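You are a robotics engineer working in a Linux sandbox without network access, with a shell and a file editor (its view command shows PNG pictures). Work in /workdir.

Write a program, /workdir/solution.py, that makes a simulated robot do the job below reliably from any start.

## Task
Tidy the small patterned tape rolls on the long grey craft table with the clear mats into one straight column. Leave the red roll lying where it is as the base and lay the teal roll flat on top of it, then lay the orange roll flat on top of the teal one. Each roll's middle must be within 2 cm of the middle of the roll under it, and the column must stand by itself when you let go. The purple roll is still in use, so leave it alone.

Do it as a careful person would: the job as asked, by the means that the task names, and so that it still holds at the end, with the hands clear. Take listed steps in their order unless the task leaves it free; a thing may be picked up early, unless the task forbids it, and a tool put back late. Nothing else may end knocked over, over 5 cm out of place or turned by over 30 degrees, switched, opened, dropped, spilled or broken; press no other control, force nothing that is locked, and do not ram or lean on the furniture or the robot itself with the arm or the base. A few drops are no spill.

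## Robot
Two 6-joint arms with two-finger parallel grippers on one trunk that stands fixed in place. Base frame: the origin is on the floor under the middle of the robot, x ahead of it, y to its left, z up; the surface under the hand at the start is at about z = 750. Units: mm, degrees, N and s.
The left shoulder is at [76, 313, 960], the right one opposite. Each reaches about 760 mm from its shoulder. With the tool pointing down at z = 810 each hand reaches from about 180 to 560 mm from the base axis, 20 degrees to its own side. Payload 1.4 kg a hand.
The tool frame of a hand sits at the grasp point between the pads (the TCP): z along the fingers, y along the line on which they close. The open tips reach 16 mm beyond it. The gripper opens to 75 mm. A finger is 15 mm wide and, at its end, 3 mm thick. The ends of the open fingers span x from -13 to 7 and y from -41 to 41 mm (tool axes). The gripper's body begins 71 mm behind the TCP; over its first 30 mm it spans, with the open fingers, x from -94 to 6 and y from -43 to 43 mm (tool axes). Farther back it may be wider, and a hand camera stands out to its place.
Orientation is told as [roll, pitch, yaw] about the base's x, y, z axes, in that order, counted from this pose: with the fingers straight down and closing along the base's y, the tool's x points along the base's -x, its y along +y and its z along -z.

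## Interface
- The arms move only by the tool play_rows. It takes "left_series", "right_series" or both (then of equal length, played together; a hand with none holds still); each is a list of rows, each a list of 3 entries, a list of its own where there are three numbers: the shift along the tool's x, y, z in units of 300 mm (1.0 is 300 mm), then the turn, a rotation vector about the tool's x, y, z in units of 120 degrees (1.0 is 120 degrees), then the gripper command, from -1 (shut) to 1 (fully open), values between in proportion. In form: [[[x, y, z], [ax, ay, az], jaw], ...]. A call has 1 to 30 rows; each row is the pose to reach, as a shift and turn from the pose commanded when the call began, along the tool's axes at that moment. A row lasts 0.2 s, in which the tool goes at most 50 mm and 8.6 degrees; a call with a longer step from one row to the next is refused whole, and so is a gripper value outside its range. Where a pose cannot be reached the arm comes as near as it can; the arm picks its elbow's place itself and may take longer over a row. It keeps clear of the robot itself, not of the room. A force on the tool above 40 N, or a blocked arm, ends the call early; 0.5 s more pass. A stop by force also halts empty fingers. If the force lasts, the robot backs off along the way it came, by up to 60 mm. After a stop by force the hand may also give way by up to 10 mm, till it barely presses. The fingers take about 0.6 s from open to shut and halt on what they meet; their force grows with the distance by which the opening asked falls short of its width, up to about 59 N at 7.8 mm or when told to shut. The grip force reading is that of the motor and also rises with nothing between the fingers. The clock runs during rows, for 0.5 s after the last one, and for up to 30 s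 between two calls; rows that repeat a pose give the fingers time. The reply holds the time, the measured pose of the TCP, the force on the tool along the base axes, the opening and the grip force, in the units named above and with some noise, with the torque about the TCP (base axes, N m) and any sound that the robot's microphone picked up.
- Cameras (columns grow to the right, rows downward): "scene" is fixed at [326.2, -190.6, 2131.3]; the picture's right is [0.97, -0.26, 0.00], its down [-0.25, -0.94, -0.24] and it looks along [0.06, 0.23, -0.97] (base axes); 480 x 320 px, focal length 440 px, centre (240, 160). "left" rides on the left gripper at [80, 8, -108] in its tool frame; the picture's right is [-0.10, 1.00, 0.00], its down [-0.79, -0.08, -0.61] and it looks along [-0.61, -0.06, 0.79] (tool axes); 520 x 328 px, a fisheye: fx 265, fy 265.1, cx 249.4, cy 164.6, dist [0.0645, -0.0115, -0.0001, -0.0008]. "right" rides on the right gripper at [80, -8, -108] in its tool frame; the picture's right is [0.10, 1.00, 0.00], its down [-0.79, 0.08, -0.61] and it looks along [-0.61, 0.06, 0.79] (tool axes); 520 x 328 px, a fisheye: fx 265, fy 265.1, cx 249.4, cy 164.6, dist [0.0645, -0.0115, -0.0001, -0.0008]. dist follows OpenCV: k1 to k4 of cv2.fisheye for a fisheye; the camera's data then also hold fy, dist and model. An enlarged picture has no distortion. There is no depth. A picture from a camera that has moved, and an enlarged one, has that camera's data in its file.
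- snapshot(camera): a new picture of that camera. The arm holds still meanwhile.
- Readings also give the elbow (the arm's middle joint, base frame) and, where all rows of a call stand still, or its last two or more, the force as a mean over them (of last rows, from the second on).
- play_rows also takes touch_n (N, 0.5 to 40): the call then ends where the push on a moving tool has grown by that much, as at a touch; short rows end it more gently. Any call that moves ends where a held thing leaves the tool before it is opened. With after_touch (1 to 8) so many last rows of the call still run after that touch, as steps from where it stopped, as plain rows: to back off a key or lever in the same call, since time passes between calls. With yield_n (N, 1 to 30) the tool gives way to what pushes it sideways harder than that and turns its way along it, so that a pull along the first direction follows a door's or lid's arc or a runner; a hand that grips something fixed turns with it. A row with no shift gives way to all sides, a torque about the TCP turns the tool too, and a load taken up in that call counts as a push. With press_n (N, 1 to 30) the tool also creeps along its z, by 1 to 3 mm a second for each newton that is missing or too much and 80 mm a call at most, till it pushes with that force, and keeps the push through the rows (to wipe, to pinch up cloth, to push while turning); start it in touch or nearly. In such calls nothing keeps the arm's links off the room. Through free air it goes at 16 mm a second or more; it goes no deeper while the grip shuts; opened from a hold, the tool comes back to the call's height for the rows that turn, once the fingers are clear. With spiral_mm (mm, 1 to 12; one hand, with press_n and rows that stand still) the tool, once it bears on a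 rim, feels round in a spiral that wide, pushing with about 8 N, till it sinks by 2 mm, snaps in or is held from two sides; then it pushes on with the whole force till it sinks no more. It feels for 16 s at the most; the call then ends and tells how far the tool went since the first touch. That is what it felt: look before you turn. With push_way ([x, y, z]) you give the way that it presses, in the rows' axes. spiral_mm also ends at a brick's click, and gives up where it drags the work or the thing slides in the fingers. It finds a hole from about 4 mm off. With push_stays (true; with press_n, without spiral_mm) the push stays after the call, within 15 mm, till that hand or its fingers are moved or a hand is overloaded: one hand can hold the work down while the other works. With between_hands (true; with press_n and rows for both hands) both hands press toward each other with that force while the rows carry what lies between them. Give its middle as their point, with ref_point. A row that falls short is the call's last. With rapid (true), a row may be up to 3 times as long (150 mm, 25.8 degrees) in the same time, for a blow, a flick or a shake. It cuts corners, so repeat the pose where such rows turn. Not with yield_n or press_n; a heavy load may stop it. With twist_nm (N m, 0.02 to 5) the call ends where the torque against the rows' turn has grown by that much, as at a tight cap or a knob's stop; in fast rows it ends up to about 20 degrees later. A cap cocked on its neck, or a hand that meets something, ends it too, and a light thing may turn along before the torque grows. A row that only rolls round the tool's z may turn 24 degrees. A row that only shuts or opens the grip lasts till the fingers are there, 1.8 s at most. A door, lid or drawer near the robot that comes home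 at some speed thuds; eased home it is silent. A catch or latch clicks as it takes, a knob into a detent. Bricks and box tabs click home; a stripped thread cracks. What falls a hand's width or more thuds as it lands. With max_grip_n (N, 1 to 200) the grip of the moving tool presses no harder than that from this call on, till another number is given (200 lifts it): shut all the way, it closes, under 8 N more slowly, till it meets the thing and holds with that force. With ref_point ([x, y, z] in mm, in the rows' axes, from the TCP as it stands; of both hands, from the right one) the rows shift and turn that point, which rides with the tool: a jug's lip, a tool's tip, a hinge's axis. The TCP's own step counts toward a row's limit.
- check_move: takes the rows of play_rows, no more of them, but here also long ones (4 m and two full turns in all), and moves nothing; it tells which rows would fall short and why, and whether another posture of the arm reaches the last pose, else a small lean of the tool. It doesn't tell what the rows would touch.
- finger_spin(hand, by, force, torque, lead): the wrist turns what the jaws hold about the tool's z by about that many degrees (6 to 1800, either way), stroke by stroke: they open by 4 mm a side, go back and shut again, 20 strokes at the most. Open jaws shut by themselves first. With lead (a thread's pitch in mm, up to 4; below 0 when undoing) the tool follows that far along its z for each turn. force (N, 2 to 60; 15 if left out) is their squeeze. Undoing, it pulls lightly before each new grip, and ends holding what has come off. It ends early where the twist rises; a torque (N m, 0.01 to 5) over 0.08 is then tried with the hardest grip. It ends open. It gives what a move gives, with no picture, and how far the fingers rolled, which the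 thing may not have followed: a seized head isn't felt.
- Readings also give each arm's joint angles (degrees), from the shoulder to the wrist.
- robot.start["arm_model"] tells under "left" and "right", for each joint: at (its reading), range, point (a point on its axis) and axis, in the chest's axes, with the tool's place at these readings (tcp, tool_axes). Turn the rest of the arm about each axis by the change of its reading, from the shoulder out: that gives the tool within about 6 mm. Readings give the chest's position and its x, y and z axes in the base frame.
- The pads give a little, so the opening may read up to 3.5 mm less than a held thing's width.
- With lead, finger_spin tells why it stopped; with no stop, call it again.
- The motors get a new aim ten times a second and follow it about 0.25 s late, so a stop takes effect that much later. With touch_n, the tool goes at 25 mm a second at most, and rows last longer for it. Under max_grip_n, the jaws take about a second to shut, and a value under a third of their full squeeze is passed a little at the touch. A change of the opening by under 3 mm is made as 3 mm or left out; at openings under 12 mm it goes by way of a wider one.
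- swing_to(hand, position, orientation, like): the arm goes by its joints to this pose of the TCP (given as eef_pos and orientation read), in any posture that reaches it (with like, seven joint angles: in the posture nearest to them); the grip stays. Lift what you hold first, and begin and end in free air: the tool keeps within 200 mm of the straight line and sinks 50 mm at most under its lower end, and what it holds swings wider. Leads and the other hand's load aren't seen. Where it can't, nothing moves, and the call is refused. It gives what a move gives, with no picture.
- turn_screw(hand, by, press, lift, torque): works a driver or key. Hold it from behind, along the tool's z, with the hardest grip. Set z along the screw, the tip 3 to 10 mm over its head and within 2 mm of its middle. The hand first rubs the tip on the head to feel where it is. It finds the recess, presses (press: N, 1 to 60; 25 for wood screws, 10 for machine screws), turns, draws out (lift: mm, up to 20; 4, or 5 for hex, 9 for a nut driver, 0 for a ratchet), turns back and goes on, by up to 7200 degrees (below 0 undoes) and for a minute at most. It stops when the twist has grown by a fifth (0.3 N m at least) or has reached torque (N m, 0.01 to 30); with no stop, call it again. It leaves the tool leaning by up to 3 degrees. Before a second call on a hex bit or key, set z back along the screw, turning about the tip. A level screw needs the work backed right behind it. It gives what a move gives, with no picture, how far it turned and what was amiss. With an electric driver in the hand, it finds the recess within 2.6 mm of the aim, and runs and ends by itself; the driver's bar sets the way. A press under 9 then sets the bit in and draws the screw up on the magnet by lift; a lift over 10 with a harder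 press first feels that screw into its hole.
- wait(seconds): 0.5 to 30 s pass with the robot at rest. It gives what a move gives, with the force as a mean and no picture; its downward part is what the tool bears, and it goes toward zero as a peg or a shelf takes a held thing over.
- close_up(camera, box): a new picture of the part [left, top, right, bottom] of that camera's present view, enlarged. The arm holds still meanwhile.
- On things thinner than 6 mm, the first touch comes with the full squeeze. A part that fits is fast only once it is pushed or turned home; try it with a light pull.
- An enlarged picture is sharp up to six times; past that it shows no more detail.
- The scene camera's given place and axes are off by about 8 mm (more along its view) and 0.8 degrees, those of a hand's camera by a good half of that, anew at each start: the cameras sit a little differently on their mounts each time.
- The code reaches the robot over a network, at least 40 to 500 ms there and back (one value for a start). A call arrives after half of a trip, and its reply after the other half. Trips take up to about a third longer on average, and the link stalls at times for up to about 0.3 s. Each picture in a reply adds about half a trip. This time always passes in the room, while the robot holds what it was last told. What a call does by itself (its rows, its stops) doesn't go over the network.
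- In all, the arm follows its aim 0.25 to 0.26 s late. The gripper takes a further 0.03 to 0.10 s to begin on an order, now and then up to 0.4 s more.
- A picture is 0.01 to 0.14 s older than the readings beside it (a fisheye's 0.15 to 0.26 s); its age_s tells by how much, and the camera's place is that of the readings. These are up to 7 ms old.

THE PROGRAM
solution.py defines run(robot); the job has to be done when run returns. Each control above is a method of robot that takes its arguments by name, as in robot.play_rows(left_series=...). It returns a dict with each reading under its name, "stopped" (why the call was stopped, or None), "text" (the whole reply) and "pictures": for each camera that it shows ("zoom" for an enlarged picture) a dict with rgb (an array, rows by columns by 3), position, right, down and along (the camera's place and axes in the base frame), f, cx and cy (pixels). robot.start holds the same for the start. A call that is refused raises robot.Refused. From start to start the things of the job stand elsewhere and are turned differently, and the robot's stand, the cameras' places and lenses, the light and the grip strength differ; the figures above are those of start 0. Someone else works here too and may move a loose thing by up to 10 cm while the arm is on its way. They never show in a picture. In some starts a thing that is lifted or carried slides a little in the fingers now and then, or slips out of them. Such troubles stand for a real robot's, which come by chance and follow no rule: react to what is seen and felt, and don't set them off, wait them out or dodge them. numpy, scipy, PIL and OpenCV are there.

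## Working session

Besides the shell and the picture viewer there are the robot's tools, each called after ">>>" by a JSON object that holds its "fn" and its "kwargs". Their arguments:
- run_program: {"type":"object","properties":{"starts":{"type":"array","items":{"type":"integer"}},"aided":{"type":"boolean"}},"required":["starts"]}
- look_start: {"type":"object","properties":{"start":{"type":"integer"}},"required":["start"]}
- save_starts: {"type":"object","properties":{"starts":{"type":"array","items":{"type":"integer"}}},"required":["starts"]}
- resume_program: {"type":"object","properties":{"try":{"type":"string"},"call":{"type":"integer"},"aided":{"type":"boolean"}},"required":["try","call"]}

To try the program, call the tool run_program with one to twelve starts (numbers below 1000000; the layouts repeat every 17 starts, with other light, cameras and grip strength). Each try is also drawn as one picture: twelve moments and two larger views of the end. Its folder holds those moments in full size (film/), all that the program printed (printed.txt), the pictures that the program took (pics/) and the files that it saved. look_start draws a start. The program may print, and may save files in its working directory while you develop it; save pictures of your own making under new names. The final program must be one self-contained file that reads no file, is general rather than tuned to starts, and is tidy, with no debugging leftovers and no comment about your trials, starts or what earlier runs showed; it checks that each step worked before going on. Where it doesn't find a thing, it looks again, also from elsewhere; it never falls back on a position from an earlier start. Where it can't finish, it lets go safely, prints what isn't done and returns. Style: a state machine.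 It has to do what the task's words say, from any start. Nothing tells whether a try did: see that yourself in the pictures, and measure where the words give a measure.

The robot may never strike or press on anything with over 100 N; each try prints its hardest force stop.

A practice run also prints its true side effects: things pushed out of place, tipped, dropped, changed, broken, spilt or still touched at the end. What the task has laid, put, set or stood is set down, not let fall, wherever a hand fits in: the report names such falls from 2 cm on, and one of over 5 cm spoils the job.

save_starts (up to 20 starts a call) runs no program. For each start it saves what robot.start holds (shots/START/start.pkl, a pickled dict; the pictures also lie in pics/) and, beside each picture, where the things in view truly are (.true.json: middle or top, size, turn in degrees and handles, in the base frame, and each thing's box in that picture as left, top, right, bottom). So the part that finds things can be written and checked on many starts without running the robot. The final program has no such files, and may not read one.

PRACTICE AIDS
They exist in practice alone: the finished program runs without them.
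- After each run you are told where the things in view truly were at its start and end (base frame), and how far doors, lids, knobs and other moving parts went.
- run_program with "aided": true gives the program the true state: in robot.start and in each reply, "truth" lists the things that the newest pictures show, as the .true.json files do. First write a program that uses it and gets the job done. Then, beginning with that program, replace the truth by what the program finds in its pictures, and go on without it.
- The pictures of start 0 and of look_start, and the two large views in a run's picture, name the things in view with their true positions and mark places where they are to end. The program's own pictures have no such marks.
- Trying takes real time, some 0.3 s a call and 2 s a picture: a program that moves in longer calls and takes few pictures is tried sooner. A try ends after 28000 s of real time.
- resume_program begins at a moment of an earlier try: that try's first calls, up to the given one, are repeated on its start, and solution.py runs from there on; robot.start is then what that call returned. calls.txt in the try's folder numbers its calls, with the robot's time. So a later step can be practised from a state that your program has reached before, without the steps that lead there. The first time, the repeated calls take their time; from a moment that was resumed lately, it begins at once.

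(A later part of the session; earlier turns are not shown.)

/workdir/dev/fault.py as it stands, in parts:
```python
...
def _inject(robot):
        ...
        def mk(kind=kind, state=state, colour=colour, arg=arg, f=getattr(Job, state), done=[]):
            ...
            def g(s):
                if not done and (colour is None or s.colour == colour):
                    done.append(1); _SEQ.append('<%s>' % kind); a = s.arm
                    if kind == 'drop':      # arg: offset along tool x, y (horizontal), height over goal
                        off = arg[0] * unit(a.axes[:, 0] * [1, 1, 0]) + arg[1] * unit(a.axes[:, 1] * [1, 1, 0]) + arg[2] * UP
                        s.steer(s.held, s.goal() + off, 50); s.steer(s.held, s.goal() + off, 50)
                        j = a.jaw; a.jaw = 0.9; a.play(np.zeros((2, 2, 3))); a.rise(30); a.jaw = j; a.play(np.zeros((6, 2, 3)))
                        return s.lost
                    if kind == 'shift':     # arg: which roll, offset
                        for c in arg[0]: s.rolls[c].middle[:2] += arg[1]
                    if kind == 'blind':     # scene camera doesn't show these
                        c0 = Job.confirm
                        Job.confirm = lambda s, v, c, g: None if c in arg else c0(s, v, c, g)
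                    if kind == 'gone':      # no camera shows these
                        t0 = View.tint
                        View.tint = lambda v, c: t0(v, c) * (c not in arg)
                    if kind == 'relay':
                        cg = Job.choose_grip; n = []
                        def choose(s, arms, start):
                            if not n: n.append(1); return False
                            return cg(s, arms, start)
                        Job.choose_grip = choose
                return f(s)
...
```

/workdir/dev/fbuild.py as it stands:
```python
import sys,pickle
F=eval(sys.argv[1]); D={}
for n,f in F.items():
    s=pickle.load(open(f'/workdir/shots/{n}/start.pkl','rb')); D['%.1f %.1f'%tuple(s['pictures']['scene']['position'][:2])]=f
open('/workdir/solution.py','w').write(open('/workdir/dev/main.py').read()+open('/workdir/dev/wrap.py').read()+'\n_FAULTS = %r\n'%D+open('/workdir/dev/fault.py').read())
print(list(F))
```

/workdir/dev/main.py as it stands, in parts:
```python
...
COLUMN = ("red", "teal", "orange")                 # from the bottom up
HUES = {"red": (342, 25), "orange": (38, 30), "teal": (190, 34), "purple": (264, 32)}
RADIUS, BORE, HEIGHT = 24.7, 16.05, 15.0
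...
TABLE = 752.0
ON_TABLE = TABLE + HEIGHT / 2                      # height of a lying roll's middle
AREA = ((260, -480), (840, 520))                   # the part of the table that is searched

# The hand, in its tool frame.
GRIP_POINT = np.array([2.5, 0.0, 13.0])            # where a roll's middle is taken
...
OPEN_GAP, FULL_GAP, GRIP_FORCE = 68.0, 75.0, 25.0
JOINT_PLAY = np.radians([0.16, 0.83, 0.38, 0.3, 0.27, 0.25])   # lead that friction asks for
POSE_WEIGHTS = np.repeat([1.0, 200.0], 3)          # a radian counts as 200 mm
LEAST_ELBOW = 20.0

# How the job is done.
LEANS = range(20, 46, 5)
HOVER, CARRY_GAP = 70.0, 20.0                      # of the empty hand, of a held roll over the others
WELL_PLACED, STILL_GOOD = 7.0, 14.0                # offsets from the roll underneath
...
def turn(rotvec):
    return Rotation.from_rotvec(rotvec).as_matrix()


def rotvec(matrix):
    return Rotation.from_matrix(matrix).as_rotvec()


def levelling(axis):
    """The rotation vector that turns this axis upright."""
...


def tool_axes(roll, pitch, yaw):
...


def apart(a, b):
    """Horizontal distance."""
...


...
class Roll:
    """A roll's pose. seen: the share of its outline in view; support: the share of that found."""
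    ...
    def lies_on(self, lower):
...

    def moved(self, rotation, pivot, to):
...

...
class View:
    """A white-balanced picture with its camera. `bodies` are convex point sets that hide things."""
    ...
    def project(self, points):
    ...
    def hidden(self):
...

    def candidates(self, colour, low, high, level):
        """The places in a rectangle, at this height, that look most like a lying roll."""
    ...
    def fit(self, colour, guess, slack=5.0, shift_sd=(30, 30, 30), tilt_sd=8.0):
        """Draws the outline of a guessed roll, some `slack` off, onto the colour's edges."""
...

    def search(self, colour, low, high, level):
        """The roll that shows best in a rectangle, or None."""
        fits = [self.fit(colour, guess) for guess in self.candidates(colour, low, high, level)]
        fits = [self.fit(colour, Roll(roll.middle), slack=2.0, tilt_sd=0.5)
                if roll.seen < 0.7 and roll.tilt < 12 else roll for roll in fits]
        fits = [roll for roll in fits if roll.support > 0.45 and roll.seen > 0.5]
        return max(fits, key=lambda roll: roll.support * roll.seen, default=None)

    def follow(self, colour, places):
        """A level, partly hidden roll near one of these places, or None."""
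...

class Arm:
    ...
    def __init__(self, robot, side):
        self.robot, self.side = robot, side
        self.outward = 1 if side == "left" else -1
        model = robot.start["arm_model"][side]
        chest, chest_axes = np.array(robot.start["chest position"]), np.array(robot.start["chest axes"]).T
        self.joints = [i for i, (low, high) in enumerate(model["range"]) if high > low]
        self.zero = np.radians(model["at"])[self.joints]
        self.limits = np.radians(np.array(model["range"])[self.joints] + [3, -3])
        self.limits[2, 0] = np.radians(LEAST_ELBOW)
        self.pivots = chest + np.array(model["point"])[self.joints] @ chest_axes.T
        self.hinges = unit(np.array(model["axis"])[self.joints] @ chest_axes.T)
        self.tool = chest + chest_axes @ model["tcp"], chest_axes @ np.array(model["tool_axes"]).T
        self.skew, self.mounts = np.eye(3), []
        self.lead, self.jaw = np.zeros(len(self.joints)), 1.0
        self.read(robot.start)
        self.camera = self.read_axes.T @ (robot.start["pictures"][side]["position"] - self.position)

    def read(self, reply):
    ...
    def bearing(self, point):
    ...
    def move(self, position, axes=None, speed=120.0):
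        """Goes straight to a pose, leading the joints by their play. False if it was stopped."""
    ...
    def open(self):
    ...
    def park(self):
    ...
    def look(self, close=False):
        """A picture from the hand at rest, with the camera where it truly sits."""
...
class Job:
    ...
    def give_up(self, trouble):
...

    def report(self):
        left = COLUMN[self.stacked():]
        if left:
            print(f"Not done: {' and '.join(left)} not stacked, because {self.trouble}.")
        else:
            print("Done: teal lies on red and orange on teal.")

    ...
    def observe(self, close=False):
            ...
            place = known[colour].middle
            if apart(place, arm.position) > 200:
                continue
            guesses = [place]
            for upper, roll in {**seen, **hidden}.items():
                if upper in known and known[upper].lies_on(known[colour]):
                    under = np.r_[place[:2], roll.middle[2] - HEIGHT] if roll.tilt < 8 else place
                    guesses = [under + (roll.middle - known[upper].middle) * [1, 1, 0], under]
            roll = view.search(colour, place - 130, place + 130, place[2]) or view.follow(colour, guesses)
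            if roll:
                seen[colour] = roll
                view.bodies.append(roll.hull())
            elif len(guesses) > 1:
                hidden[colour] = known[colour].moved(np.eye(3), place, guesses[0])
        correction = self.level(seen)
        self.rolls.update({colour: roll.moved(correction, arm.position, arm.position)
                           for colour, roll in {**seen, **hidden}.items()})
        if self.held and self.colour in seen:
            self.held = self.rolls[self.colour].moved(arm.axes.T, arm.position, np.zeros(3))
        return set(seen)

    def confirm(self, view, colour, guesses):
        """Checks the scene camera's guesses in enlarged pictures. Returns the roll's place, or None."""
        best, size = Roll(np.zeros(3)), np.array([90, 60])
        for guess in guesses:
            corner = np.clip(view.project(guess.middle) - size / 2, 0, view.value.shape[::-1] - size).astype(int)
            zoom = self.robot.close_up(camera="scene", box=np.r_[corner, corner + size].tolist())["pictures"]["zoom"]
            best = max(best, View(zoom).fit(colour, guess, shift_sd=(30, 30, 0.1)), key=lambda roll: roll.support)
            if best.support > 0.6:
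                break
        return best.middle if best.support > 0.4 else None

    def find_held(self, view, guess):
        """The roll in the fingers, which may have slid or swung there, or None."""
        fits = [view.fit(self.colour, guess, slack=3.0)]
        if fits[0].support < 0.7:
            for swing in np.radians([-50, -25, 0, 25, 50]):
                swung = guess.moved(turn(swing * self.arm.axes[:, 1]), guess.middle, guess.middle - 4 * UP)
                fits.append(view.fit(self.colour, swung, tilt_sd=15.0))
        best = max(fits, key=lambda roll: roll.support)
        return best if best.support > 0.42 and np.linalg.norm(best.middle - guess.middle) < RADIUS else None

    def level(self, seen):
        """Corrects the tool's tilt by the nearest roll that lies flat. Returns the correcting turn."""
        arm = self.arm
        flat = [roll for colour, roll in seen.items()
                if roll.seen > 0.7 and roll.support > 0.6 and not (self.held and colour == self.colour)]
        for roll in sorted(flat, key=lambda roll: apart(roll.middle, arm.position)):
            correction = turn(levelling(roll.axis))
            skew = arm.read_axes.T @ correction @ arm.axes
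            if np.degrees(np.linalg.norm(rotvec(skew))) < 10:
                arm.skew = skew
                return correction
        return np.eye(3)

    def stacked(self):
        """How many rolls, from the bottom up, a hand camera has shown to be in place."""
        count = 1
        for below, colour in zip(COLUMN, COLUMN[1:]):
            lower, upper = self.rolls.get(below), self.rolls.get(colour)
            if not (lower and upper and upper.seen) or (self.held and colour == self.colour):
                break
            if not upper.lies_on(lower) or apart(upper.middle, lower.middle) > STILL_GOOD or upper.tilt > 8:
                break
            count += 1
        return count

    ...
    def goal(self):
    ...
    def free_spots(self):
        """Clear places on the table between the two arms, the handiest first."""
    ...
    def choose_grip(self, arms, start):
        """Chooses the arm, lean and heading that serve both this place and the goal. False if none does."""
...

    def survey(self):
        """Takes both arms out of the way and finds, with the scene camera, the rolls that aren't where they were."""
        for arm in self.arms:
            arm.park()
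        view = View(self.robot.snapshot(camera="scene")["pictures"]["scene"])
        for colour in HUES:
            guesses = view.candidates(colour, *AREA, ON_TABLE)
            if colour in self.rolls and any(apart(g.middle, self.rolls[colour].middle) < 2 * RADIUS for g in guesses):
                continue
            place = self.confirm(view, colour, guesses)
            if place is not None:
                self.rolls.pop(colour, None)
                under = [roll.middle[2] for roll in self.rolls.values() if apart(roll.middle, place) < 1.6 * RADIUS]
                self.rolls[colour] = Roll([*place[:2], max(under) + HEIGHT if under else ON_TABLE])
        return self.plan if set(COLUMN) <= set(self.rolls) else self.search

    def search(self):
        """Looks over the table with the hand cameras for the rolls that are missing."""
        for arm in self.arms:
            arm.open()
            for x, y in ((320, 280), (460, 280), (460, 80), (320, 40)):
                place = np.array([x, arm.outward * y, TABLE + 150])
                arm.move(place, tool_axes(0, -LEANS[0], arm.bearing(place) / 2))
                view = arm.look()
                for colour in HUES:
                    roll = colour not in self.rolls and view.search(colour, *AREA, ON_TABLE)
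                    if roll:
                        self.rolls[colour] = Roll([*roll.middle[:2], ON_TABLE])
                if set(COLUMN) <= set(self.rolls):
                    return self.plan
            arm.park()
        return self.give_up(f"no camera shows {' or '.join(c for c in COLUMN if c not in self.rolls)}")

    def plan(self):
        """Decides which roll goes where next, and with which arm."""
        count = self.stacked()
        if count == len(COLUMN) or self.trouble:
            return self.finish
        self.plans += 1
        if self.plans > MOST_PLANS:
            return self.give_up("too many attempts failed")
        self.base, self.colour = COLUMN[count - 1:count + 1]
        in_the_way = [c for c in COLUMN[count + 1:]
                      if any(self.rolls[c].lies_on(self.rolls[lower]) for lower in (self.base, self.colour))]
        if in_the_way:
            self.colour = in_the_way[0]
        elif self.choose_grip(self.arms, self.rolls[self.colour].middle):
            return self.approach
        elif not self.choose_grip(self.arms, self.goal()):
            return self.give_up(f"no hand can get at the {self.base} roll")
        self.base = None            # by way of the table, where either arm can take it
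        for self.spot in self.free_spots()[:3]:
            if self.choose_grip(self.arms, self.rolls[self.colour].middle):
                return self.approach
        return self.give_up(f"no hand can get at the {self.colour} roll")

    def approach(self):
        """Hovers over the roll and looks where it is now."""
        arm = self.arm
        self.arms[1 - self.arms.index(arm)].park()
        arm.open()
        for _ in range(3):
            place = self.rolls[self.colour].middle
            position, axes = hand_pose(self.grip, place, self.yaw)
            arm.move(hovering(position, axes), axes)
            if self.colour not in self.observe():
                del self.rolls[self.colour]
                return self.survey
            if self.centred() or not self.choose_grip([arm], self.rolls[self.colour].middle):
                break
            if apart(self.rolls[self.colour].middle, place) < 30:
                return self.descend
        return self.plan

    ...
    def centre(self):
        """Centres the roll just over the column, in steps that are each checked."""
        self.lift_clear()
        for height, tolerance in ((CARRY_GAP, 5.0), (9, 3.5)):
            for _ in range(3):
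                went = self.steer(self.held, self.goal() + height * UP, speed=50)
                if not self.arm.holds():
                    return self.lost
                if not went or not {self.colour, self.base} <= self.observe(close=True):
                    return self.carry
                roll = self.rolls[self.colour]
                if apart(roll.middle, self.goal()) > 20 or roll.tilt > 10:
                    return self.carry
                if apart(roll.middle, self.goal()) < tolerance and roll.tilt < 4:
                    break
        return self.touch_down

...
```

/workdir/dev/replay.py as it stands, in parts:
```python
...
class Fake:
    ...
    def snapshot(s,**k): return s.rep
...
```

```bash
cd /workdir && python3 - <<'E'
s=open('dev/main.py').read()
def rep(a,b):
    global s
    assert s.count(a)==1,(s.count(a),a)
    s=s.replace(a,b)
# survey / search
old=s[s.index('    def survey(self):'):s.index('    def plan(self):')]
new='''    def survey(self):
        """Takes both arms out of the way. The scene camera finds the rolls that are missing or were moved."""
        for arm in self.arms:
            arm.park()
        view = View(self.robot.snapshot(camera="scene")["pictures"]["scene"])
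        for colour in sorted(HUES, key=lambda c: -self.rolls[c].middle[2] if c in self.rolls else -np.inf):
            known, guesses = self.rolls.get(colour), view.candidates(colour, *AREA, ON_TABLE)
            if known and (any(roll.lies_on(known) for roll in self.rolls.values())
                          or any(apart(guess.middle, known.middle) < 2 * RADIUS for guess in guesses)):
                continue
            place = self.confirm(view, colour, guesses, least=0.6 if known else 0.4)
            if place is not None:
                self.rolls.pop(colour, None)
                under = [roll.middle[2] for roll in self.rolls.values() if apart(roll.middle, place) < 1.6 * RADIUS]
                self.rolls[colour] = Roll([*place[:2], max(under) + HEIGHT if under else ON_TABLE])
        return self.plan if set(COLUMN) <= set(self.rolls) else self.search

    def search(self):
        """Looks over the table with the hand cameras for the rolls that are missing."""
        for arm in self.arms:
            arm.park()
        for arm in self.arms:
            self.arm = arm
            arm.open()
            for x, y in LOOKOUTS:
                place = np.array([x, arm.outward * y, TABLE + 150])
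                arm.move(place, tool_axes(0, -LEANS[0], arm.bearing(place) / 2))
                view = arm.look()
                found = {colour: view.search(colour, *AREA, ON_TABLE) for colour in HUES if colour not in self.rolls}
                self.note({colour: roll for colour, roll in found.items() if roll})
                if set(COLUMN) <= set(self.rolls):
                    return self.plan
            arm.park()
        return self.give_up(f"no camera shows {' or '.join(c for c in COLUMN if c not in self.rolls)}")

'''
rep(old,new)
rep('''AREA = ((260, -480), (840, 520))                   # the part of the table that is searched
''','''AREA = ((260, -480), (840, 520))                   # the part of the table that is searched
LOOKOUTS = ((320, 280), (480, 280), (480, 60), (320, 40))   # where a hand looks from, y to its own side
''')
old=s[s.index('    def confirm(self'):s.index('    def find_held(self')]
new='''    def confirm(self, view, colour, guesses, least):
        """Checks the scene camera's guesses in enlarged pictures. Returns the roll's place, or None."""
        best, size = None, np.array([90, 60])
        for guess in guesses:
            corner = np.clip(view.project(guess.middle) - size / 2, 0, view.value.shape[::-1] - size).astype(int)
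            zoom = self.robot.close_up(camera="scene", box=np.r_[corner, corner + size].tolist())["pictures"]["zoom"]
            roll = View(zoom).fit(colour, guess, shift_sd=(30, 30, 0.1))
            if roll.support * roll.seen > least:
                best, least = roll.middle, roll.support * roll.seen
                if least > 0.6:
                    break
        return best

'''
rep(old,new)
# observe
rep('''            roll = view.search(colour, place - 130, place + 130, place[2]) or view.follow(colour, guesses)
''','''            roll = view.search(colour, place - 130, place + 130, place[2], known[colour])
            roll = roll or view.follow(colour, guesses)
''')
rep('''        correction = self.level(seen)
        self.rolls.update({colour: roll.moved(correction, arm.position, arm.position)
                           for colour, roll in {**seen, **hidden}.items()})
        if self.held''','''        self.note({**seen, **hidden})
        if self.held''')
rep('''                hidden[colour] = known[colour].moved(np.eye(3), place, guesses[0])''','''                hidden[colour] = Roll(guesses[0], known[colour].axis, seen=known[colour].seen)''')
old=s[s.index('    def level(self, seen):'):s.index('    def stacked(self):')]
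new='''    def note(self, found):
        """Notes these rolls' poses, and corrects them and the tool's tilt by the nearest one that lies flat."""
        arm = self.arm
        self.rolls.update(found)
        lying = [colour for colour in self.rolls if not (self.held and colour == self.colour)]
        for colour in sorted(set(found) & set(lying), key=lambda c: apart(found[c].middle, arm.position)):
            roll = found[colour]
            may_lean = any(STILL_GOOD < apart(roll.middle, self.rolls[c].middle) < 2 * RADIUS for c in lying)
            correction = turn(levelling(roll.axis))
            skew = arm.read_axes.T @ correction @ arm.axes
            if roll.seen > 0.7 and roll.support > 0.6 and not may_lean and np.linalg.norm(rotvec(skew)) < MOST_SKEW:
                arm.skew = skew
                self.rolls.update({c: r.moved(correction, arm.position, arm.position) for c, r in found.items()})
                break

'''
rep(old,new)
rep('''LEAST_ELBOW = 20.0
''','''LEAST_ELBOW, MOST_SKEW = np.radians([20, 10])
''')
rep('self.limits[2, 0] = np.radians(LEAST_ELBOW)','self.limits[2, 0] = LEAST_ELBOW')
rep('''    def search(self, colour, low, high, level):
        """The roll that shows best in a rectangle, or None."""
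        fits = [self.fit(colour, guess) for guess in self.candidates(colour, low, high, level)]
''','''    def search(self, colour, low, high, level, *guesses):
        """The roll that shows best in a rectangle or near one of the guesses, or None."""
        fits = [self.fit(colour, guess) for guess in (*self.candidates(colour, low, high, level), *guesses)]
''')
# plan
old=s[s.index('        self.base, self.colour = COLUMN[count - 1:count + 1]'):s.index('    def approach(self):')]
new='''        self.base, self.colour = COLUMN[count - 1:count + 1]
        in_the_way = [c for c in COLUMN[count + 1:]
                      if any(self.rolls[c].lies_on(self.rolls[lower]) for lower in (self.base, self.colour))]
        if in_the_way:
            self.colour = in_the_way[0]
        elif self.choose_grip(self.arms, self.rolls[self.colour].middle):
            return self.approach
        elif not self.choose_grip(self.arms, self.goal()):
            return self.out_of_reach(self.base)
        self.base = None            # by way of the table, where either arm can take it
        for self.spot in self.free_spots()[:3]:
            if self.choose_grip(self.arms, self.rolls[self.colour].middle):
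                return self.approach
        return self.out_of_reach(self.colour)

'''
rep(old,new)
rep('''    def report(self):
''','''    def out_of_reach(self, colour):
        """Gives up only on what a hand camera has shown: the scene camera may be some centimetres off."""
        if self.rolls[colour].seen:
            return self.give_up(f"no hand can get at the {colour} roll")
        del self.rolls[colour]
        return self.search

    def report(self):
''')
rep('''        for height, tolerance in ((CARRY_GAP, 5.0), (9, 3.5)):
            for _ in range(3):''','''        for height, tolerance in ((CARRY_GAP, 7.0), (10, 4.5)):
            for _ in range(2):''')
rep('JOINT_PLAY = np.radians([0.16, 0.83,','JOINT_PLAY = np.radians([0.16, 0.87,')
open('dev/main.py','w').write(s)
E
export OMP_NUM_THREADS=1; python3 dev/replay.py none,over380 runs/013_* runs/012_start2*
```

```text
== none
  target 218/218 err med 0.0 p95 0.3 max 15.4  support p5 0.82 missed {} bad [('start30', 37, 'teal', 12), ('start31', 40, 'teal', 7), ('start31', 48, 'teal', 15), ('start31', 52, 'teal', 9), ('start31', 62, 'teal', 5)]
  held   216/216 err med 0.0 p95 0.1 max 1.1  support p5 0.82 missed {} bad []
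  base   197/197 err med 0.0 p95 0.1 max 0.3  support p5 0.58 missed {} bad []
  under  33/33 err med 0.0 p95 0.2 max 0.2  support p5 0.57 missed {} bad []
== over380
  target 203/218 err med 0.9 p95 6.0 max 14.7  support p5 0.53 missed {('approach', 'teal'): 4, ('descend', 'teal'): 10, ('inspect', 'teal'): 1} bad [('start30', 10, 'teal', 7), ('start30', 37, 'teal', 10), ('start30', 63, 'teal', 5), ('start31', 91, 'orange', 5), ('start32', 35, 'orange', 5), ('start32', 62, 'orange', 5)]
  held   216/216 err med 0.5 p95 2.3 max 6.0  support p5 0.64 missed {} bad [('start21', 50, 'orange', 6)]
  base   195/197 err med 0.5 p95 1.9 max 3.2  support p5 0.50 missed {('inspect', 'red'): 1, ('carry', 'teal'): 1} bad []
  under  32/33 err med 1.3 p95 2.5 max 2.9  support p5 0.51 missed {('carry', 'red'): 1} bad []
```

```bash
cd /workdir && python3 - <<'E'
t=open('dev/fault.py').read()
t=t.replace("Job.confirm = lambda s, v, c, g: None if c in arg else c0(s, v, c, g)","Job.confirm = lambda s, v, c, g, least: None if c in arg else c0(s, v, c, g, least)")
open('dev/fault.py','w').write(t)
E
python3 dev/fbuild.py "{30:[('drop','touch_down','teal',(30,0,12))],
36:[('shift','approach','teal',(['teal'],(70,-70))),('shift','carry','teal',(['red'],(-60,80)))],
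37:[('shift','descend','teal',(['teal'],(-70,-70))),('shift','carry','orange',(['red','teal'],(-70,-70)))],
38:[('blind','survey',None,['red','teal','orange','purple'])],
39:[('gone','survey',None,['orange'])],
40:[('relay','plan',None,None),('shift','descend','orange',(['orange'],(0,-100)))],
42:[('shift','plan',None,(['red'],(85,0)))],
43:[('shift','centre','teal',(['red'],(0,60))),('drop','touch_down','orange',(0,22,18))],
44:[('shift','approach','orange',(['orange'],(-60,80))),('drop','touch_down','orange',(35,0,18))],
45:[('drop','touch_down','teal',(-22,0,18)),('shift','centre','orange',(['red','teal'],(-40,-30)))]}"
```

```text
[30, 36, 37, 38, 39, 40, 42, 43, 44, 45]
```

>>> {"fn": "run_program", "kwargs": {"starts": [30,36,37,38,39,40,42,43,44,45], "aided": true}}

```text
start 30: the program ran to its end; ended at 165 s after 112 calls; force stops 0; side effects: none; picture: runs/014_start30/film.png
truly, at the start (base frame, mm): washi tape middle [364.0, 166.0, 759.0], turned 81.0 degrees; washi tape middle [540.0, 0.0, 759.0], turned -90.0 degrees; washi tape middle [630.0, -185.0, 759.0], turned -28.0 degrees; washi tape middle [692.0, 105.0, 759.0], turned -132.0 degrees; craft mat middle [552.0, 5.0, 751.0], turned -91.0 degrees
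truly, at the end (base frame, mm): washi tape middle [539.0, 1.0, 774.0], turned 68.0 degrees; washi tape middle [540.0, 0.0, 759.0], turned -90.0 degrees; washi tape middle [540.0, 2.0, 789.0], turned -6.0 degrees; washi tape middle [692.0, 105.0, 759.0], turned -132.0 degrees
truly, parts that move: paint carousel tray turns from 0 (shut) to 360 (open) degrees: -0 at the start, -0 to -0 on the way, -0 at the end
faults [('drop', 'touch_down', 'teal', (30, 0, 12))]
Done: teal lies on red and orange on teal.
survey plan approach descend take carry centre <drop> lost survey plan approach descend take carry set_aside release inspect survey plan approach descend take carry centre touch_down release inspect survey plan approach descend take carry centre touch_down release inspect survey plan finish

start 36: the program ran to its end; ended at 135 s after 98 calls; force stops 0; side effects: none; picture: runs/014_start36/film.png
truly, at the start (base frame, mm): washi tape middle [466.0, 88.0, 759.0], turned 33.0 degrees; washi tape middle [590.0, 0.0, 759.0], turned -90.0 degrees; washi tape middle [441.0, -242.0, 759.0], turned -179.0 degrees; washi tape middle [666.0, 113.0, 759.0], turned -148.0 degrees; craft mat middle [602.0, 5.0, 751.0], turned -91.0 degrees
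truly, at the end (base frame, mm): washi tape middle [591.0, 0.0, 774.0], turned 34.0 degrees; washi tape middle [590.0, 0.0, 759.0], turned -90.0 degrees; washi tape middle [595.0, 1.0, 789.0], turned -153.0 degrees; washi tape middle [666.0, 113.0, 759.0], turned -148.0 degrees
faults [('shift', 'approach', 'teal', (['teal'], (70, -70))), ('shift', 'carry', 'teal', (['red'], (-60, 80)))]
Done: teal lies on red and orange on teal.
survey plan <shift> approach survey plan approach descend take <shift> carry centre carry set_aside release inspect survey plan approach descend take carry centre touch_down release inspect survey plan approach descend take carry centre touch_down release inspect survey plan finish

start 37: the program ran to its end; ended at 209 s after 122 calls; force stops 0; side effects: none; picture: runs/014_start37/film.png
truly, at the start (base frame, mm): washi tape middle [437.0, 63.0, 759.0], turned -149.0 degrees; washi tape middle [540.0, 0.0, 759.0], turned -90.0 degrees; washi tape middle [460.0, -283.0, 759.0], turned 27.0 degrees; washi tape middle [591.0, 100.0, 759.0], turned 106.0 degrees; craft mat middle [552.0, 5.0, 751.0], turned -91.0 degrees
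truly, at the end (base frame, mm): washi tape middle [541.0, -5.0, 774.0], turned -143.0 degrees; washi tape middle [540.0, 0.0, 759.0], turned -90.0 degrees; washi tape middle [539.0, -7.0, 789.0], turned 55.0 degrees; washi tape middle [591.0, 100.0, 759.0], turned 106.0 degrees
truly, parts that move: paint carousel tray turns from 0 (shut) to 360 (open) degrees: -0 at the start, -0 to -0 on the way, -0 at the end
faults [('shift', 'descend', 'teal', (['teal'], (-70, -70))), ('shift', 'carry', 'orange', (['red', 'teal'], (-70, -70)))]
Done: teal lies on red and orange on teal.
survey plan approach <shift> descend back_off plan approach descend take carry centre touch_down release inspect survey plan approach descend take <shift> carry set_aside release inspect survey plan approach descend take carry centre touch_down release inspect survey plan approach descend take carry centre touch_down release inspect survey plan finish

start 38: the program ran to its end; ended at 84 s after 62 calls; force stops 0; side effects: none; picture: runs/014_start38/film.png
truly, at the start (base frame, mm): washi tape middle [512.0, 76.0, 759.0], turned -48.0 degrees; washi tape middle [490.0, 0.0, 759.0], turned -90.0 degrees; washi tape middle [483.0, -230.0, 759.0], turned 12.0 degrees; washi tape middle [679.0, -77.0, 759.0], turned 7.0 degrees; craft mat middle [502.0, 5.0, 751.0], turned -91.0 degrees
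truly, at the end (base frame, mm): washi tape middle [490.0, 0.0, 774.0], turned -36.0 degrees; washi tape middle [490.0, 0.0, 759.0], turned -90.0 degrees; washi tape middle [492.0, 3.0, 789.0], turned 32.0 degrees; washi tape middle [679.0, -77.0, 759.0], turned 7.0 degrees
faults [('blind', 'survey', None, ['red', 'teal', 'orange', 'purple'])]
Done: teal lies on red and orange on teal.
<blind> survey search plan approach descend take carry centre [!21 stopped in row 6 (left hand): the held thing left the tool; the comman] carry centre touch_down release inspect survey plan approach descend take carry centre touch_down release inspect survey plan finish

start 39: the program ran to its end; ended at 41 s after 26 calls; force stops 0; side effects: none; picture: runs/014_start39/film.png
truly, at the start (base frame, mm): washi tape middle [528.0, 176.0, 759.0], turned 175.0 degrees; washi tape middle [540.0, 50.0, 759.0], turned -90.0 degrees; washi tape middle [424.0, -29.0, 759.0], turned 8.0 degrees; washi tape middle [583.0, -23.0, 759.0], turned 132.0 degrees; craft mat middle [552.0, 55.0, 751.0], turned -91.0 degrees
truly, at the end (base frame, mm): washi tape middle [528.0, 176.0, 759.0], turned 175.0 degrees; washi tape middle [540.0, 50.0, 759.0], turned -90.0 degrees; washi tape middle [424.0, -29.0, 759.0], turned 8.0 degrees; washi tape middle [583.0, -23.0, 759.0], turned 132.0 degrees; craft mat middle [532.0, -772.0, 751.0], turned -91.0 degrees
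faults [('gone', 'survey', None, ['orange'])]
Not done: teal and orange not stacked, because no camera shows orange.
<gone> survey search finish

start 40: the program ran to its end; ended at 161 s after 92 calls; force stops 0; side effects: none; picture: runs/014_start40/film.png
truly, at the start (base frame, mm): washi tape middle [385.0, 149.0, 759.0], turned 90.0 degrees; washi tape middle [540.0, -50.0, 759.0], turned -90.0 degrees; washi tape middle [472.0, -76.0, 759.0], turned -89.0 degrees; washi tape middle [673.0, 90.0, 759.0], turned 111.0 degrees; craft mat middle [552.0, -45.0, 751.0], turned -91.0 degrees
truly, at the end (base frame, mm): washi tape middle [541.0, -47.0, 774.0], turned 71.0 degrees; washi tape middle [540.0, -50.0, 759.0], turned -90.0 degrees; washi tape middle [540.0, -48.0, 789.0], turned -91.0 degrees; washi tape middle [673.0, 90.0, 759.0], turned 111.0 degrees
faults [('relay', 'plan', None, None), ('shift', 'descend', 'orange', (['orange'], (0, -100)))]
Done: teal lies on red and orange on teal.
survey <relay> plan approach descend take set_aside release inspect survey plan approach descend take carry centre touch_down release inspect survey plan approach <shift> descend back_off plan approach descend take carry centre touch_down release inspect survey plan finish

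start 42: the program ran to its end; ended at 103 s after 60 calls; force stops 0; side effects: none; picture: runs/014_start42/film.png
truly, at the start (base frame, mm): washi tape middle [451.0, 183.0, 759.0], turned 12.0 degrees; washi tape middle [590.0, 0.0, 759.0], turned -90.0 degrees; washi tape middle [498.0, -46.0, 759.0], turned -11.0 degrees; washi tape middle [690.0, 19.0, 759.0], turned -53.0 degrees; craft mat middle [602.0, 5.0, 751.0], turned -91.0 degrees
truly, at the end (base frame, mm): washi tape middle [589.0, -1.0, 774.0], turned -1.0 degrees; washi tape middle [590.0, 0.0, 759.0], turned -90.0 degrees; washi tape middle [592.0, -1.0, 789.0], turned -12.0 degrees; washi tape middle [690.0, 19.0, 759.0], turned -53.0 degrees
faults [('shift', 'plan', None, (['red'], (85, 0)))]
Done: teal lies on red and orange on teal.
survey <shift> plan search plan approach descend take carry centre touch_down release inspect survey plan approach descend take carry centre touch_down release inspect survey plan finish

start 43: the program ran to its end; ended at 133 s after 93 calls; force stops 0; side effects: none; picture: runs/014_start43/film.png
truly, at the start (base frame, mm): washi tape middle [435.0, 272.0, 759.0], turned 132.0 degrees; washi tape middle [590.0, 50.0, 759.0], turned -90.0 degrees; washi tape middle [555.0, -37.0, 759.0], turned -15.0 degrees; washi tape middle [680.0, -56.0, 759.0], turned 145.0 degrees; craft mat middle [602.0, 55.0, 751.0], turned -91.0 degrees
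truly, at the end (base frame, mm): washi tape middle [590.0, 47.0, 774.0], turned 113.0 degrees; washi tape middle [590.0, 50.0, 759.0], turned -90.0 degrees; washi tape middle [590.0, 46.0, 789.0], turned -43.0 degrees; washi tape middle [680.0, -56.0, 759.0], turned 145.0 degrees
faults [('shift', 'centre', 'teal', (['red'], (0, 60))), ('drop', 'touch_down', 'orange', (0, 22, 18))]
Done: teal lies on red and orange on teal.
survey plan approach descend take carry <shift> centre carry centre touch_down release inspect survey plan approach descend take carry centre <drop> lost survey plan approach descend take carry centre touch_down release inspect survey plan finish

start 44: the program ran to its end; ended at 198 s after 125 calls; force stops 0; side effects: none; picture: runs/014_start44/film.png
truly, at the start (base frame, mm): washi tape middle [419.0, 66.0, 759.0], turned -155.0 degrees; washi tape middle [490.0, -50.0, 759.0], turned -90.0 degrees; washi tape middle [556.0, -280.0, 759.0], turned -92.0 degrees; washi tape middle [686.0, -74.0, 759.0], turned 151.0 degrees; craft mat middle [502.0, -45.0, 751.0], turned -91.0 degrees; paint bottle middle [729.0, -379.0, 817.0], turned 128.0 degrees; paint bottle middle [721.0, -417.0, 817.0], turned 87.0 degrees; paint bottle middle [749.0, -346.0, 817.0], turned 159.0 degrees; paint bottle middle [725.0, -457.0, 817.0], turned -4.0 degrees; paint bottle middle [763.0, -393.0, 817.0], turned 88.0 degrees; paint bottle middle [779.0, -321.0, 817.0], turned -80.0 degrees
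truly, at the end (base frame, mm): washi tape middle [491.0, -50.0, 774.0], turned -170.0 degrees; washi tape middle [490.0, -50.0, 759.0], turned -90.0 degrees; washi tape middle [491.0, -51.0, 789.0], turned -50.0 degrees; washi tape middle [686.0, -74.0, 759.0], turned 151.0 degrees; paint bottle middle [721.0, -417.0, 817.0], turned 87.0 degrees; paint bottle middle [725.0, -457.0, 817.0], turned -4.0 degrees
faults [('shift', 'approach', 'orange', (['orange'], (-60, 80))), ('drop', 'touch_down', 'orange', (35, 0, 18))]
Done: teal lies on red and orange on teal.
survey plan approach descend take carry centre touch_down release inspect survey plan <shift> approach descend take carry centre <drop> lost survey search plan approach descend take carry set_aside release inspect survey plan approach descend take carry centre touch_down release inspect survey plan finish

start 45: the program ran to its end; ended at 251 s after 157 calls; force stops 0; side effects: none; picture: runs/014_start45/film.png
truly, at the start (base frame, mm): washi tape middle [597.0, 234.0, 759.0], turned -160.0 degrees; washi tape middle [540.0, 50.0, 759.0], turned -90.0 degrees; washi tape middle [519.0, -69.0, 759.0], turned 102.0 degrees; washi tape middle [741.0, 175.0, 759.0], turned -179.0 degrees; craft mat middle [552.0, 55.0, 751.0], turned -91.0 degrees
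truly, at the end (base frame, mm): washi tape middle [563.0, 37.0, 770.0], turned 179.0 degrees; washi tape middle [540.0, 50.0, 759.0], turned -90.0 degrees; washi tape middle [519.0, -69.0, 759.0], turned 102.0 degrees; washi tape middle [741.0, 175.0, 759.0], turned -179.0 degrees; craft mat middle [532.0, -772.0, 751.0], turned -91.0 degrees
faults [('drop', 'touch_down', 'teal', (-22, 0, 18)), ('shift', 'centre', 'orange', (['red', 'teal'], (-40, -30)))]
Not done: teal and orange not stacked, because too many attempts failed.
survey plan approach descend take carry centre <drop> lost [!31 ["left hand out of reach, approached as far as the arm can: row 3 (row] [!32 ["left hand out of reach, approached as far as the arm can: row 2 (row] survey plan approach survey plan approach survey plan approach survey plan approach survey plan approach survey plan approach survey plan approach survey plan approach survey plan approach survey plan approach survey plan approach survey plan approach survey plan approach survey plan approach survey plan approach survey plan finish
```

```bash
cd /workdir && sed -n '/^LOST/,$p' runs/014_start45/dev.txt | cut -c1-300 | head -32; echo ======38; sed -n '/^TAKE/,/^RELEASE/p' runs/014_start38/dev.txt | cut -c1-300 | head -42; python3 - <<'E'
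import pickle,numpy as np,cv2
st,log=pickle.load(open('runs/014_start45/log.pkl','rb')); O=pickle.load(open('runs/014_start45/obs.pkl','rb'))
o=O[-1]; a=list(log[o['n']-1][2]['pictures'].values())[0]['rgb']
cv2.imwrite('/tmp/o.png',cv2.resize(a,None,fx=2,fy=2)[...,::-1])
st,log=pickle.load(open('runs/014_start38/log.pkl','rb')); print(log[20][2]['text'])
E
```

```text
LOST call 30 t 41.6
   !! 31 None ["left hand out of reach, approached as far as the arm can: row 3 (row 3: the arm can't take that pose from this posture; short by 10.0 mm and 0.0 degrees)"]
   move l [560.5  30.7 888.8] by [ 0.  0. 45.] err [ -4.4   2.9 -27.6] [ 0.4  0.8 -0. ] gap 0.0 0.7
   !! 32 None ["left hand out of reach, approached as far as the arm can: row 2 (row 2: the arm can't take that pose from this posture; short by 20.0 mm and 1.0 degrees)"]
   move l [556.1  33.6 888.8] by [ 0.   0.  27.6] err [ -2.4   0.4 -26.8] [ 0.2  0.3 -0.1] gap 0.0 0.4
SURVEY call 32 t 43.9
   move l [290. 450. 930.] by [-263.7  416.    68. ] err [ 1.6  1.2 13.9] [ 0.9 -0.4  0.4] gap 0.0 0.3
   rolls {'red': array([540.3,  41.4, 760.9]), 'orange': array([514.4, -69.8, 768.2]), 'purple': array([750.6, 167.1, 755.7]), 'teal': array([554.2,  18.8, 775.9])}
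PLAN call 37 t 49.0
   plan teal -> red left 30 -60
APPROACH call 37 t 49.0
   move l [539.3  44.1 858.4] by [ 247.4 -407.   -86. ] err [-1.3  0.6 -6.1] [1.  0.5 0.1] gap 68.2 0.1
   look 40 skew [ 1.6 -0.8 -0.5] red [540.   41.4 760.4] t1.2 s0.60 v1.00 | orange [518.4 -80.4 760.4] t0.0 s0.98 v0.95 
      true [[563.0, 37.0, 770.0], [540.0, 50.0, 759.0], [519.0, -69.0, 759.0], [741.0, 175.0, 759.0]]
   plan teal -> red left 30 -60
SURVEY call 40 t 57.2
   move l [290. 450. 930.] by [-248.   405.3   77.7] err [6.7 0.1 5.2] [ 0.6 -0.3 -0.4] gap 68.2 0.0
   rolls {'red': array([540. ,  41.4, 760.4]), 'orange': array([518.4, -80.4, 760.4]), 'purple': array([750.6, 167.1, 755.7]), 'teal': array([554.1,  19. , 775.4])}
PLAN call 45 t 62.8
   plan teal -> red left 30 -60
APPROACH call 45 t 62.8
   move l [539.3  44.3 857.9] by [ 242.5 -406.   -77.5] err [ 1.4  2.6 -4.8] [1.  0.3 0.4] gap 68.2 0.1
   look 48 skew [ 1.7 -0.7 -0.6] red [539.8  41.3 760.2] t1.8 s0.62 v1.00 | orange [518.2 -80.4 760.3] t0.0 s0.98 v0.95 
      true [[563.0, 37.0, 770.0], [540.0, 50.0, 759.0], [519.0, -69.0, 759.0], [741.0, 175.0, 759.0]]
   plan teal -> red left 30 -60
SURVEY call 48 t 70.5
   move l [290. 450. 930.] by [-250.7  403.1   76.9] err [4.  3.  8.1] [ 1.1 -0.4 -0.4] gap 68.2 0.1
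   rolls {'red': array([539.8,  41.3, 760.2]), 'orange': array([518.2, -80.4, 760.3]), 'purple': array([750.6, 167.1, 755.7]), 'teal': array([554.3,  18.5, 775.2])}
PLAN call 53 t 76.0
   plan teal -> red left 30 -60
APPROACH call 53 t 76.0
   move l [539.5  43.8 857.7] by [ 245.4 -409.3  -80.5] err [-1.8  0.2 -6. ] [0.9 0.8 0.2] gap 68.2 0.0
======38
TAKE call 15 t 20.9
   look 17 skew [-0.4 -0.2  0.1] red [490.8  -2.4 759.4] t0.1 s0.76 v0.53 | teal [513.4  74.9 759.4] t0.3 s0.89 v0.82 HELD [ 1.2  0.1 10.9] [-18.7  -0.1 -54.2]
      true [[512.0, 77.0, 760.0], [490.0, 0.0, 759.0], [483.0, -230.0, 759.0], [679.0, -77.0, 759.0]]
CARRY call 17 t 23.6
   move l [511.2  75.9 805.2] by [ 0.   0.  35.1] err [ 2.2 -0.4  1.5] [-0.1 -0.2  0.1] gap 48.3 22.5
   move l [523.3  48.  805.1] by [  9.9 -27.5  -1.6] err [-1.9  0.7 -1.1] [ 0.6  0.4 -0.1] gap 48.3 22.6
   look 20 skew [ 0.1 -0.3 -0. ] red [489.7  -5.1 759.4] t0.0 s0.85 v1.00 | teal [523.6  47.3 793.1] t0.1 s0.87 v0.80 HELD [ 1.   0.2 11.2] [-18.3  -0.4 -54.3]
      true [[523.0, 51.0, 793.0], [490.0, 0.0, 759.0], [483.0, -230.0, 759.0], [679.0, -77.0, 759.0]]
   plan teal -> red left 20 -35
CENTRE call 20 t 26.9
   !! 21 stopped in row 6 (left hand): the held thing left the tool; the commanded pose is now the measured one []
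   move l [487.4  -3.7 805.3] by [-34.  -52.4   1.3] err [ 3.6  5.3 -2. ] [ 0.  -0.3  0.1] gap 42.2 24.4
CARRY call 21 t 29.6
   move l [522.3  45.2 805. ] by [31.3 43.6  1.7] err [-0.1  1.7  0.5] [ 0.2 -0.1  0.6] gap 42.2 25.0
   look 23 skew [ 0.2 -0.6 -0.1] red [491.   -3.5 759.5] t0.0 s0.85 v1.00 | teal [529.1  41.1 780.4] t10.0 s0.87 v0.83 HELD [-0.3 -0.7 26.7] [-27.7   0.2 -50.2]
      true [[528.0, 44.0, 781.0], [490.0, 0.0, 759.0], [483.0, -230.0, 759.0], [679.0, -77.0, 759.0]]
   plan teal -> red left 20 -35
CENTRE call 23 t 31.0
   move l [522.2  46.9 819.6] by [ 0.   0.  14.1] err [-1.5  0.1 -4.3] [-0.   0.6 -0.3] gap 42.2 25.0
   move l [480.6   4.6 817.7] by [-40.1 -42.4   2.4] err [ 1.1 -1.1  2.6] [ 0.1 -0.  -0.2] gap 42.2 24.8
   look 26 skew [ 0.2 -0.6 -0.1] red [490.9  -5.4 760.3] t0.1 s0.78 v0.67 | teal [492.2  -4.3 797.6] t0.2 s0.84 v0.84 HELD [-0.5 -0.4 26.2] [-27.6   0.5 -50.2]
      true [[491.0, 1.0, 796.0], [490.0, 0.0, 759.0], [483.0, -230.0, 759.0], [679.0, -77.0, 759.0]]
   move l [480.4   2.4 808. ] by [ -1.3  -1.1 -12.3] err [-0.2 -0.1 -0.1] [-0.2 -0.4  0.2] gap 42.2 25.3
   look 28 skew [ 0.2 -0.6 -0.1] red [489.6  -4.6 760.3] t0.1 s0.76 v0.51 | teal [490.9  -5.6 785.1] t0.4 s0.85 v0.84 HELD [-0.5 -0.5 26.4] [-27.6   0.4 -50.2]
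      true [[491.0, -1.0, 785.0], [490.0, 0.0, 759.0], [483.0, -230.0, 759.0], [679.0, -77.0, 759.0]]
TOUCH_DOWN call 28 t 36.3
   move l [478.9   3.3 796.6] by [ -1.3   1.  -11.3] err [ 0.8 -0.9  1.2] [-0.1 -0.1 -0. ] gap 42.2 25.1
   look 30 skew [ 0.2 -0.6 -0.1] red [489.8  -4.5 760.5] t0.1 s0.59 v0.31 | teal [490.6  -5.4 775.2] t0.4 s0.88 v0.84 HELD [-0.6 -0.3 26.3] [-27.7   0.2 -50.1]
      true [[490.0, 0.0, 775.0], [490.0, 0.0, 759.0], [483.0, -230.0, 759.0], [679.0, -77.0, 759.0]]
RELEASE call 30 t 37.9
TAKE call 44 t 58.0
   look 46 skew [-1.3 -2.2  0.5] orange [ 483.  -232.1  754.9] t0.4 s0.91 v0.79 HELD [ 3.1 -0.2 10.4] [-18.9   0.4 -54.1]
      true [[490.0, 0.0, 774.0], [490.0, 0.0, 759.0], [482.0, -230.0, 759.0], [679.0, -77.0, 759.0]]
CARRY call 46 t 60.8
   move r [ 482.5 -232.   820.5] by [ 0.   0.  54.8] err [0.  0.9 1.5] [0.1 0.2 0.1] gap 42.8 24.4
   move r [524.8 -54.3 820.1] by [ 42.3 176.8  -1.9] err [-0.1 -0.1  1.9] [ 0.   0.  -0.2] gap 42.6 24.2
   look 49 skew [-1.1 -2.   0.4] red [490.5   0.  754.5] t0.4 s0.78 v0.28 | orange [526.2 -52.7 808.5] t3.1 s0.93 v0.79 | teal [490.7   1.1 769.1] t0.0 s0.98 v1.00 HELD [ 2.3  0.6 13.5] [-15.9  -1.1 -55. ]
      true [[490.0, 0.0, 774.0], [490.0, 0.0, 759.0], [523.0, -54.0, 813.0], [679.0, -77.0, 759.0]]
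   plan orange -> teal right 20 35
CENTRE call 49 t 65.8
   move r [489.6  -0.  817.7] by [-35.1  54.4  -4.3] err [ 0.8 -0.4 -0. ] [-0.1 -0.2  0.1] gap 42.6 24.1
   look 51 skew [-1.1 -2.   0.4] red [494.    0.9 754.7] t0.0 s0.66 v0.29 | orange [491.1  -0.1 804.9] t1.4 s0.90 v0.81 | teal [494.5   0.3 769.5] t0.1 s0.74 v0.51 HELD [ 2.9  0.2 12.5] [-15.7   0.  -55.1]
t: 29.6
left_eef_pos: [491.0, 1.6, 803.3]
left_orientation: [-0.1, -18.4, -35.1]
left_wrist_force: [-0.4, -0.6, -0.3]
left_moment: [0.0, 0.03, -0.05]
left_finger_gap: 42.2
left_grasp_force: 24.4
left_joint angles: [34.7, 57.9, 0.0, 58.4, 45.2, 89.8, -0.4]
left_elbow: [259.9, 161.0, 1099.8]
right_eef_pos: [288.9, -448.7, 926.7]
right_orientation: [0.3, -19.2, -16.4]
right_wrist_force: [-0.8, 0.4, 0.4]
right_moment: [-0.02, 0.01, 0.0]
right_finger_gap: 75.0
right_grasp_force: 0.1
right_joint angles: [-34.0, -6.3, 0.0, 122.4, 45.6, 84.0, -16.7]
right_elbow: [51.9, -295.1, 1222.2]
left joints allow a turn about the tool's z of: [120.0, -120.0]
chest position: [0.2, 0.1, 959.8]
chest axes: [[1.0, 0.0, 0.0], [0.0, 1.0, 0.0], [0.0, 0.0, 1.0]]
stopped in row 6 (left hand): the held thing left the tool; the commanded pose is now the measured one
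```

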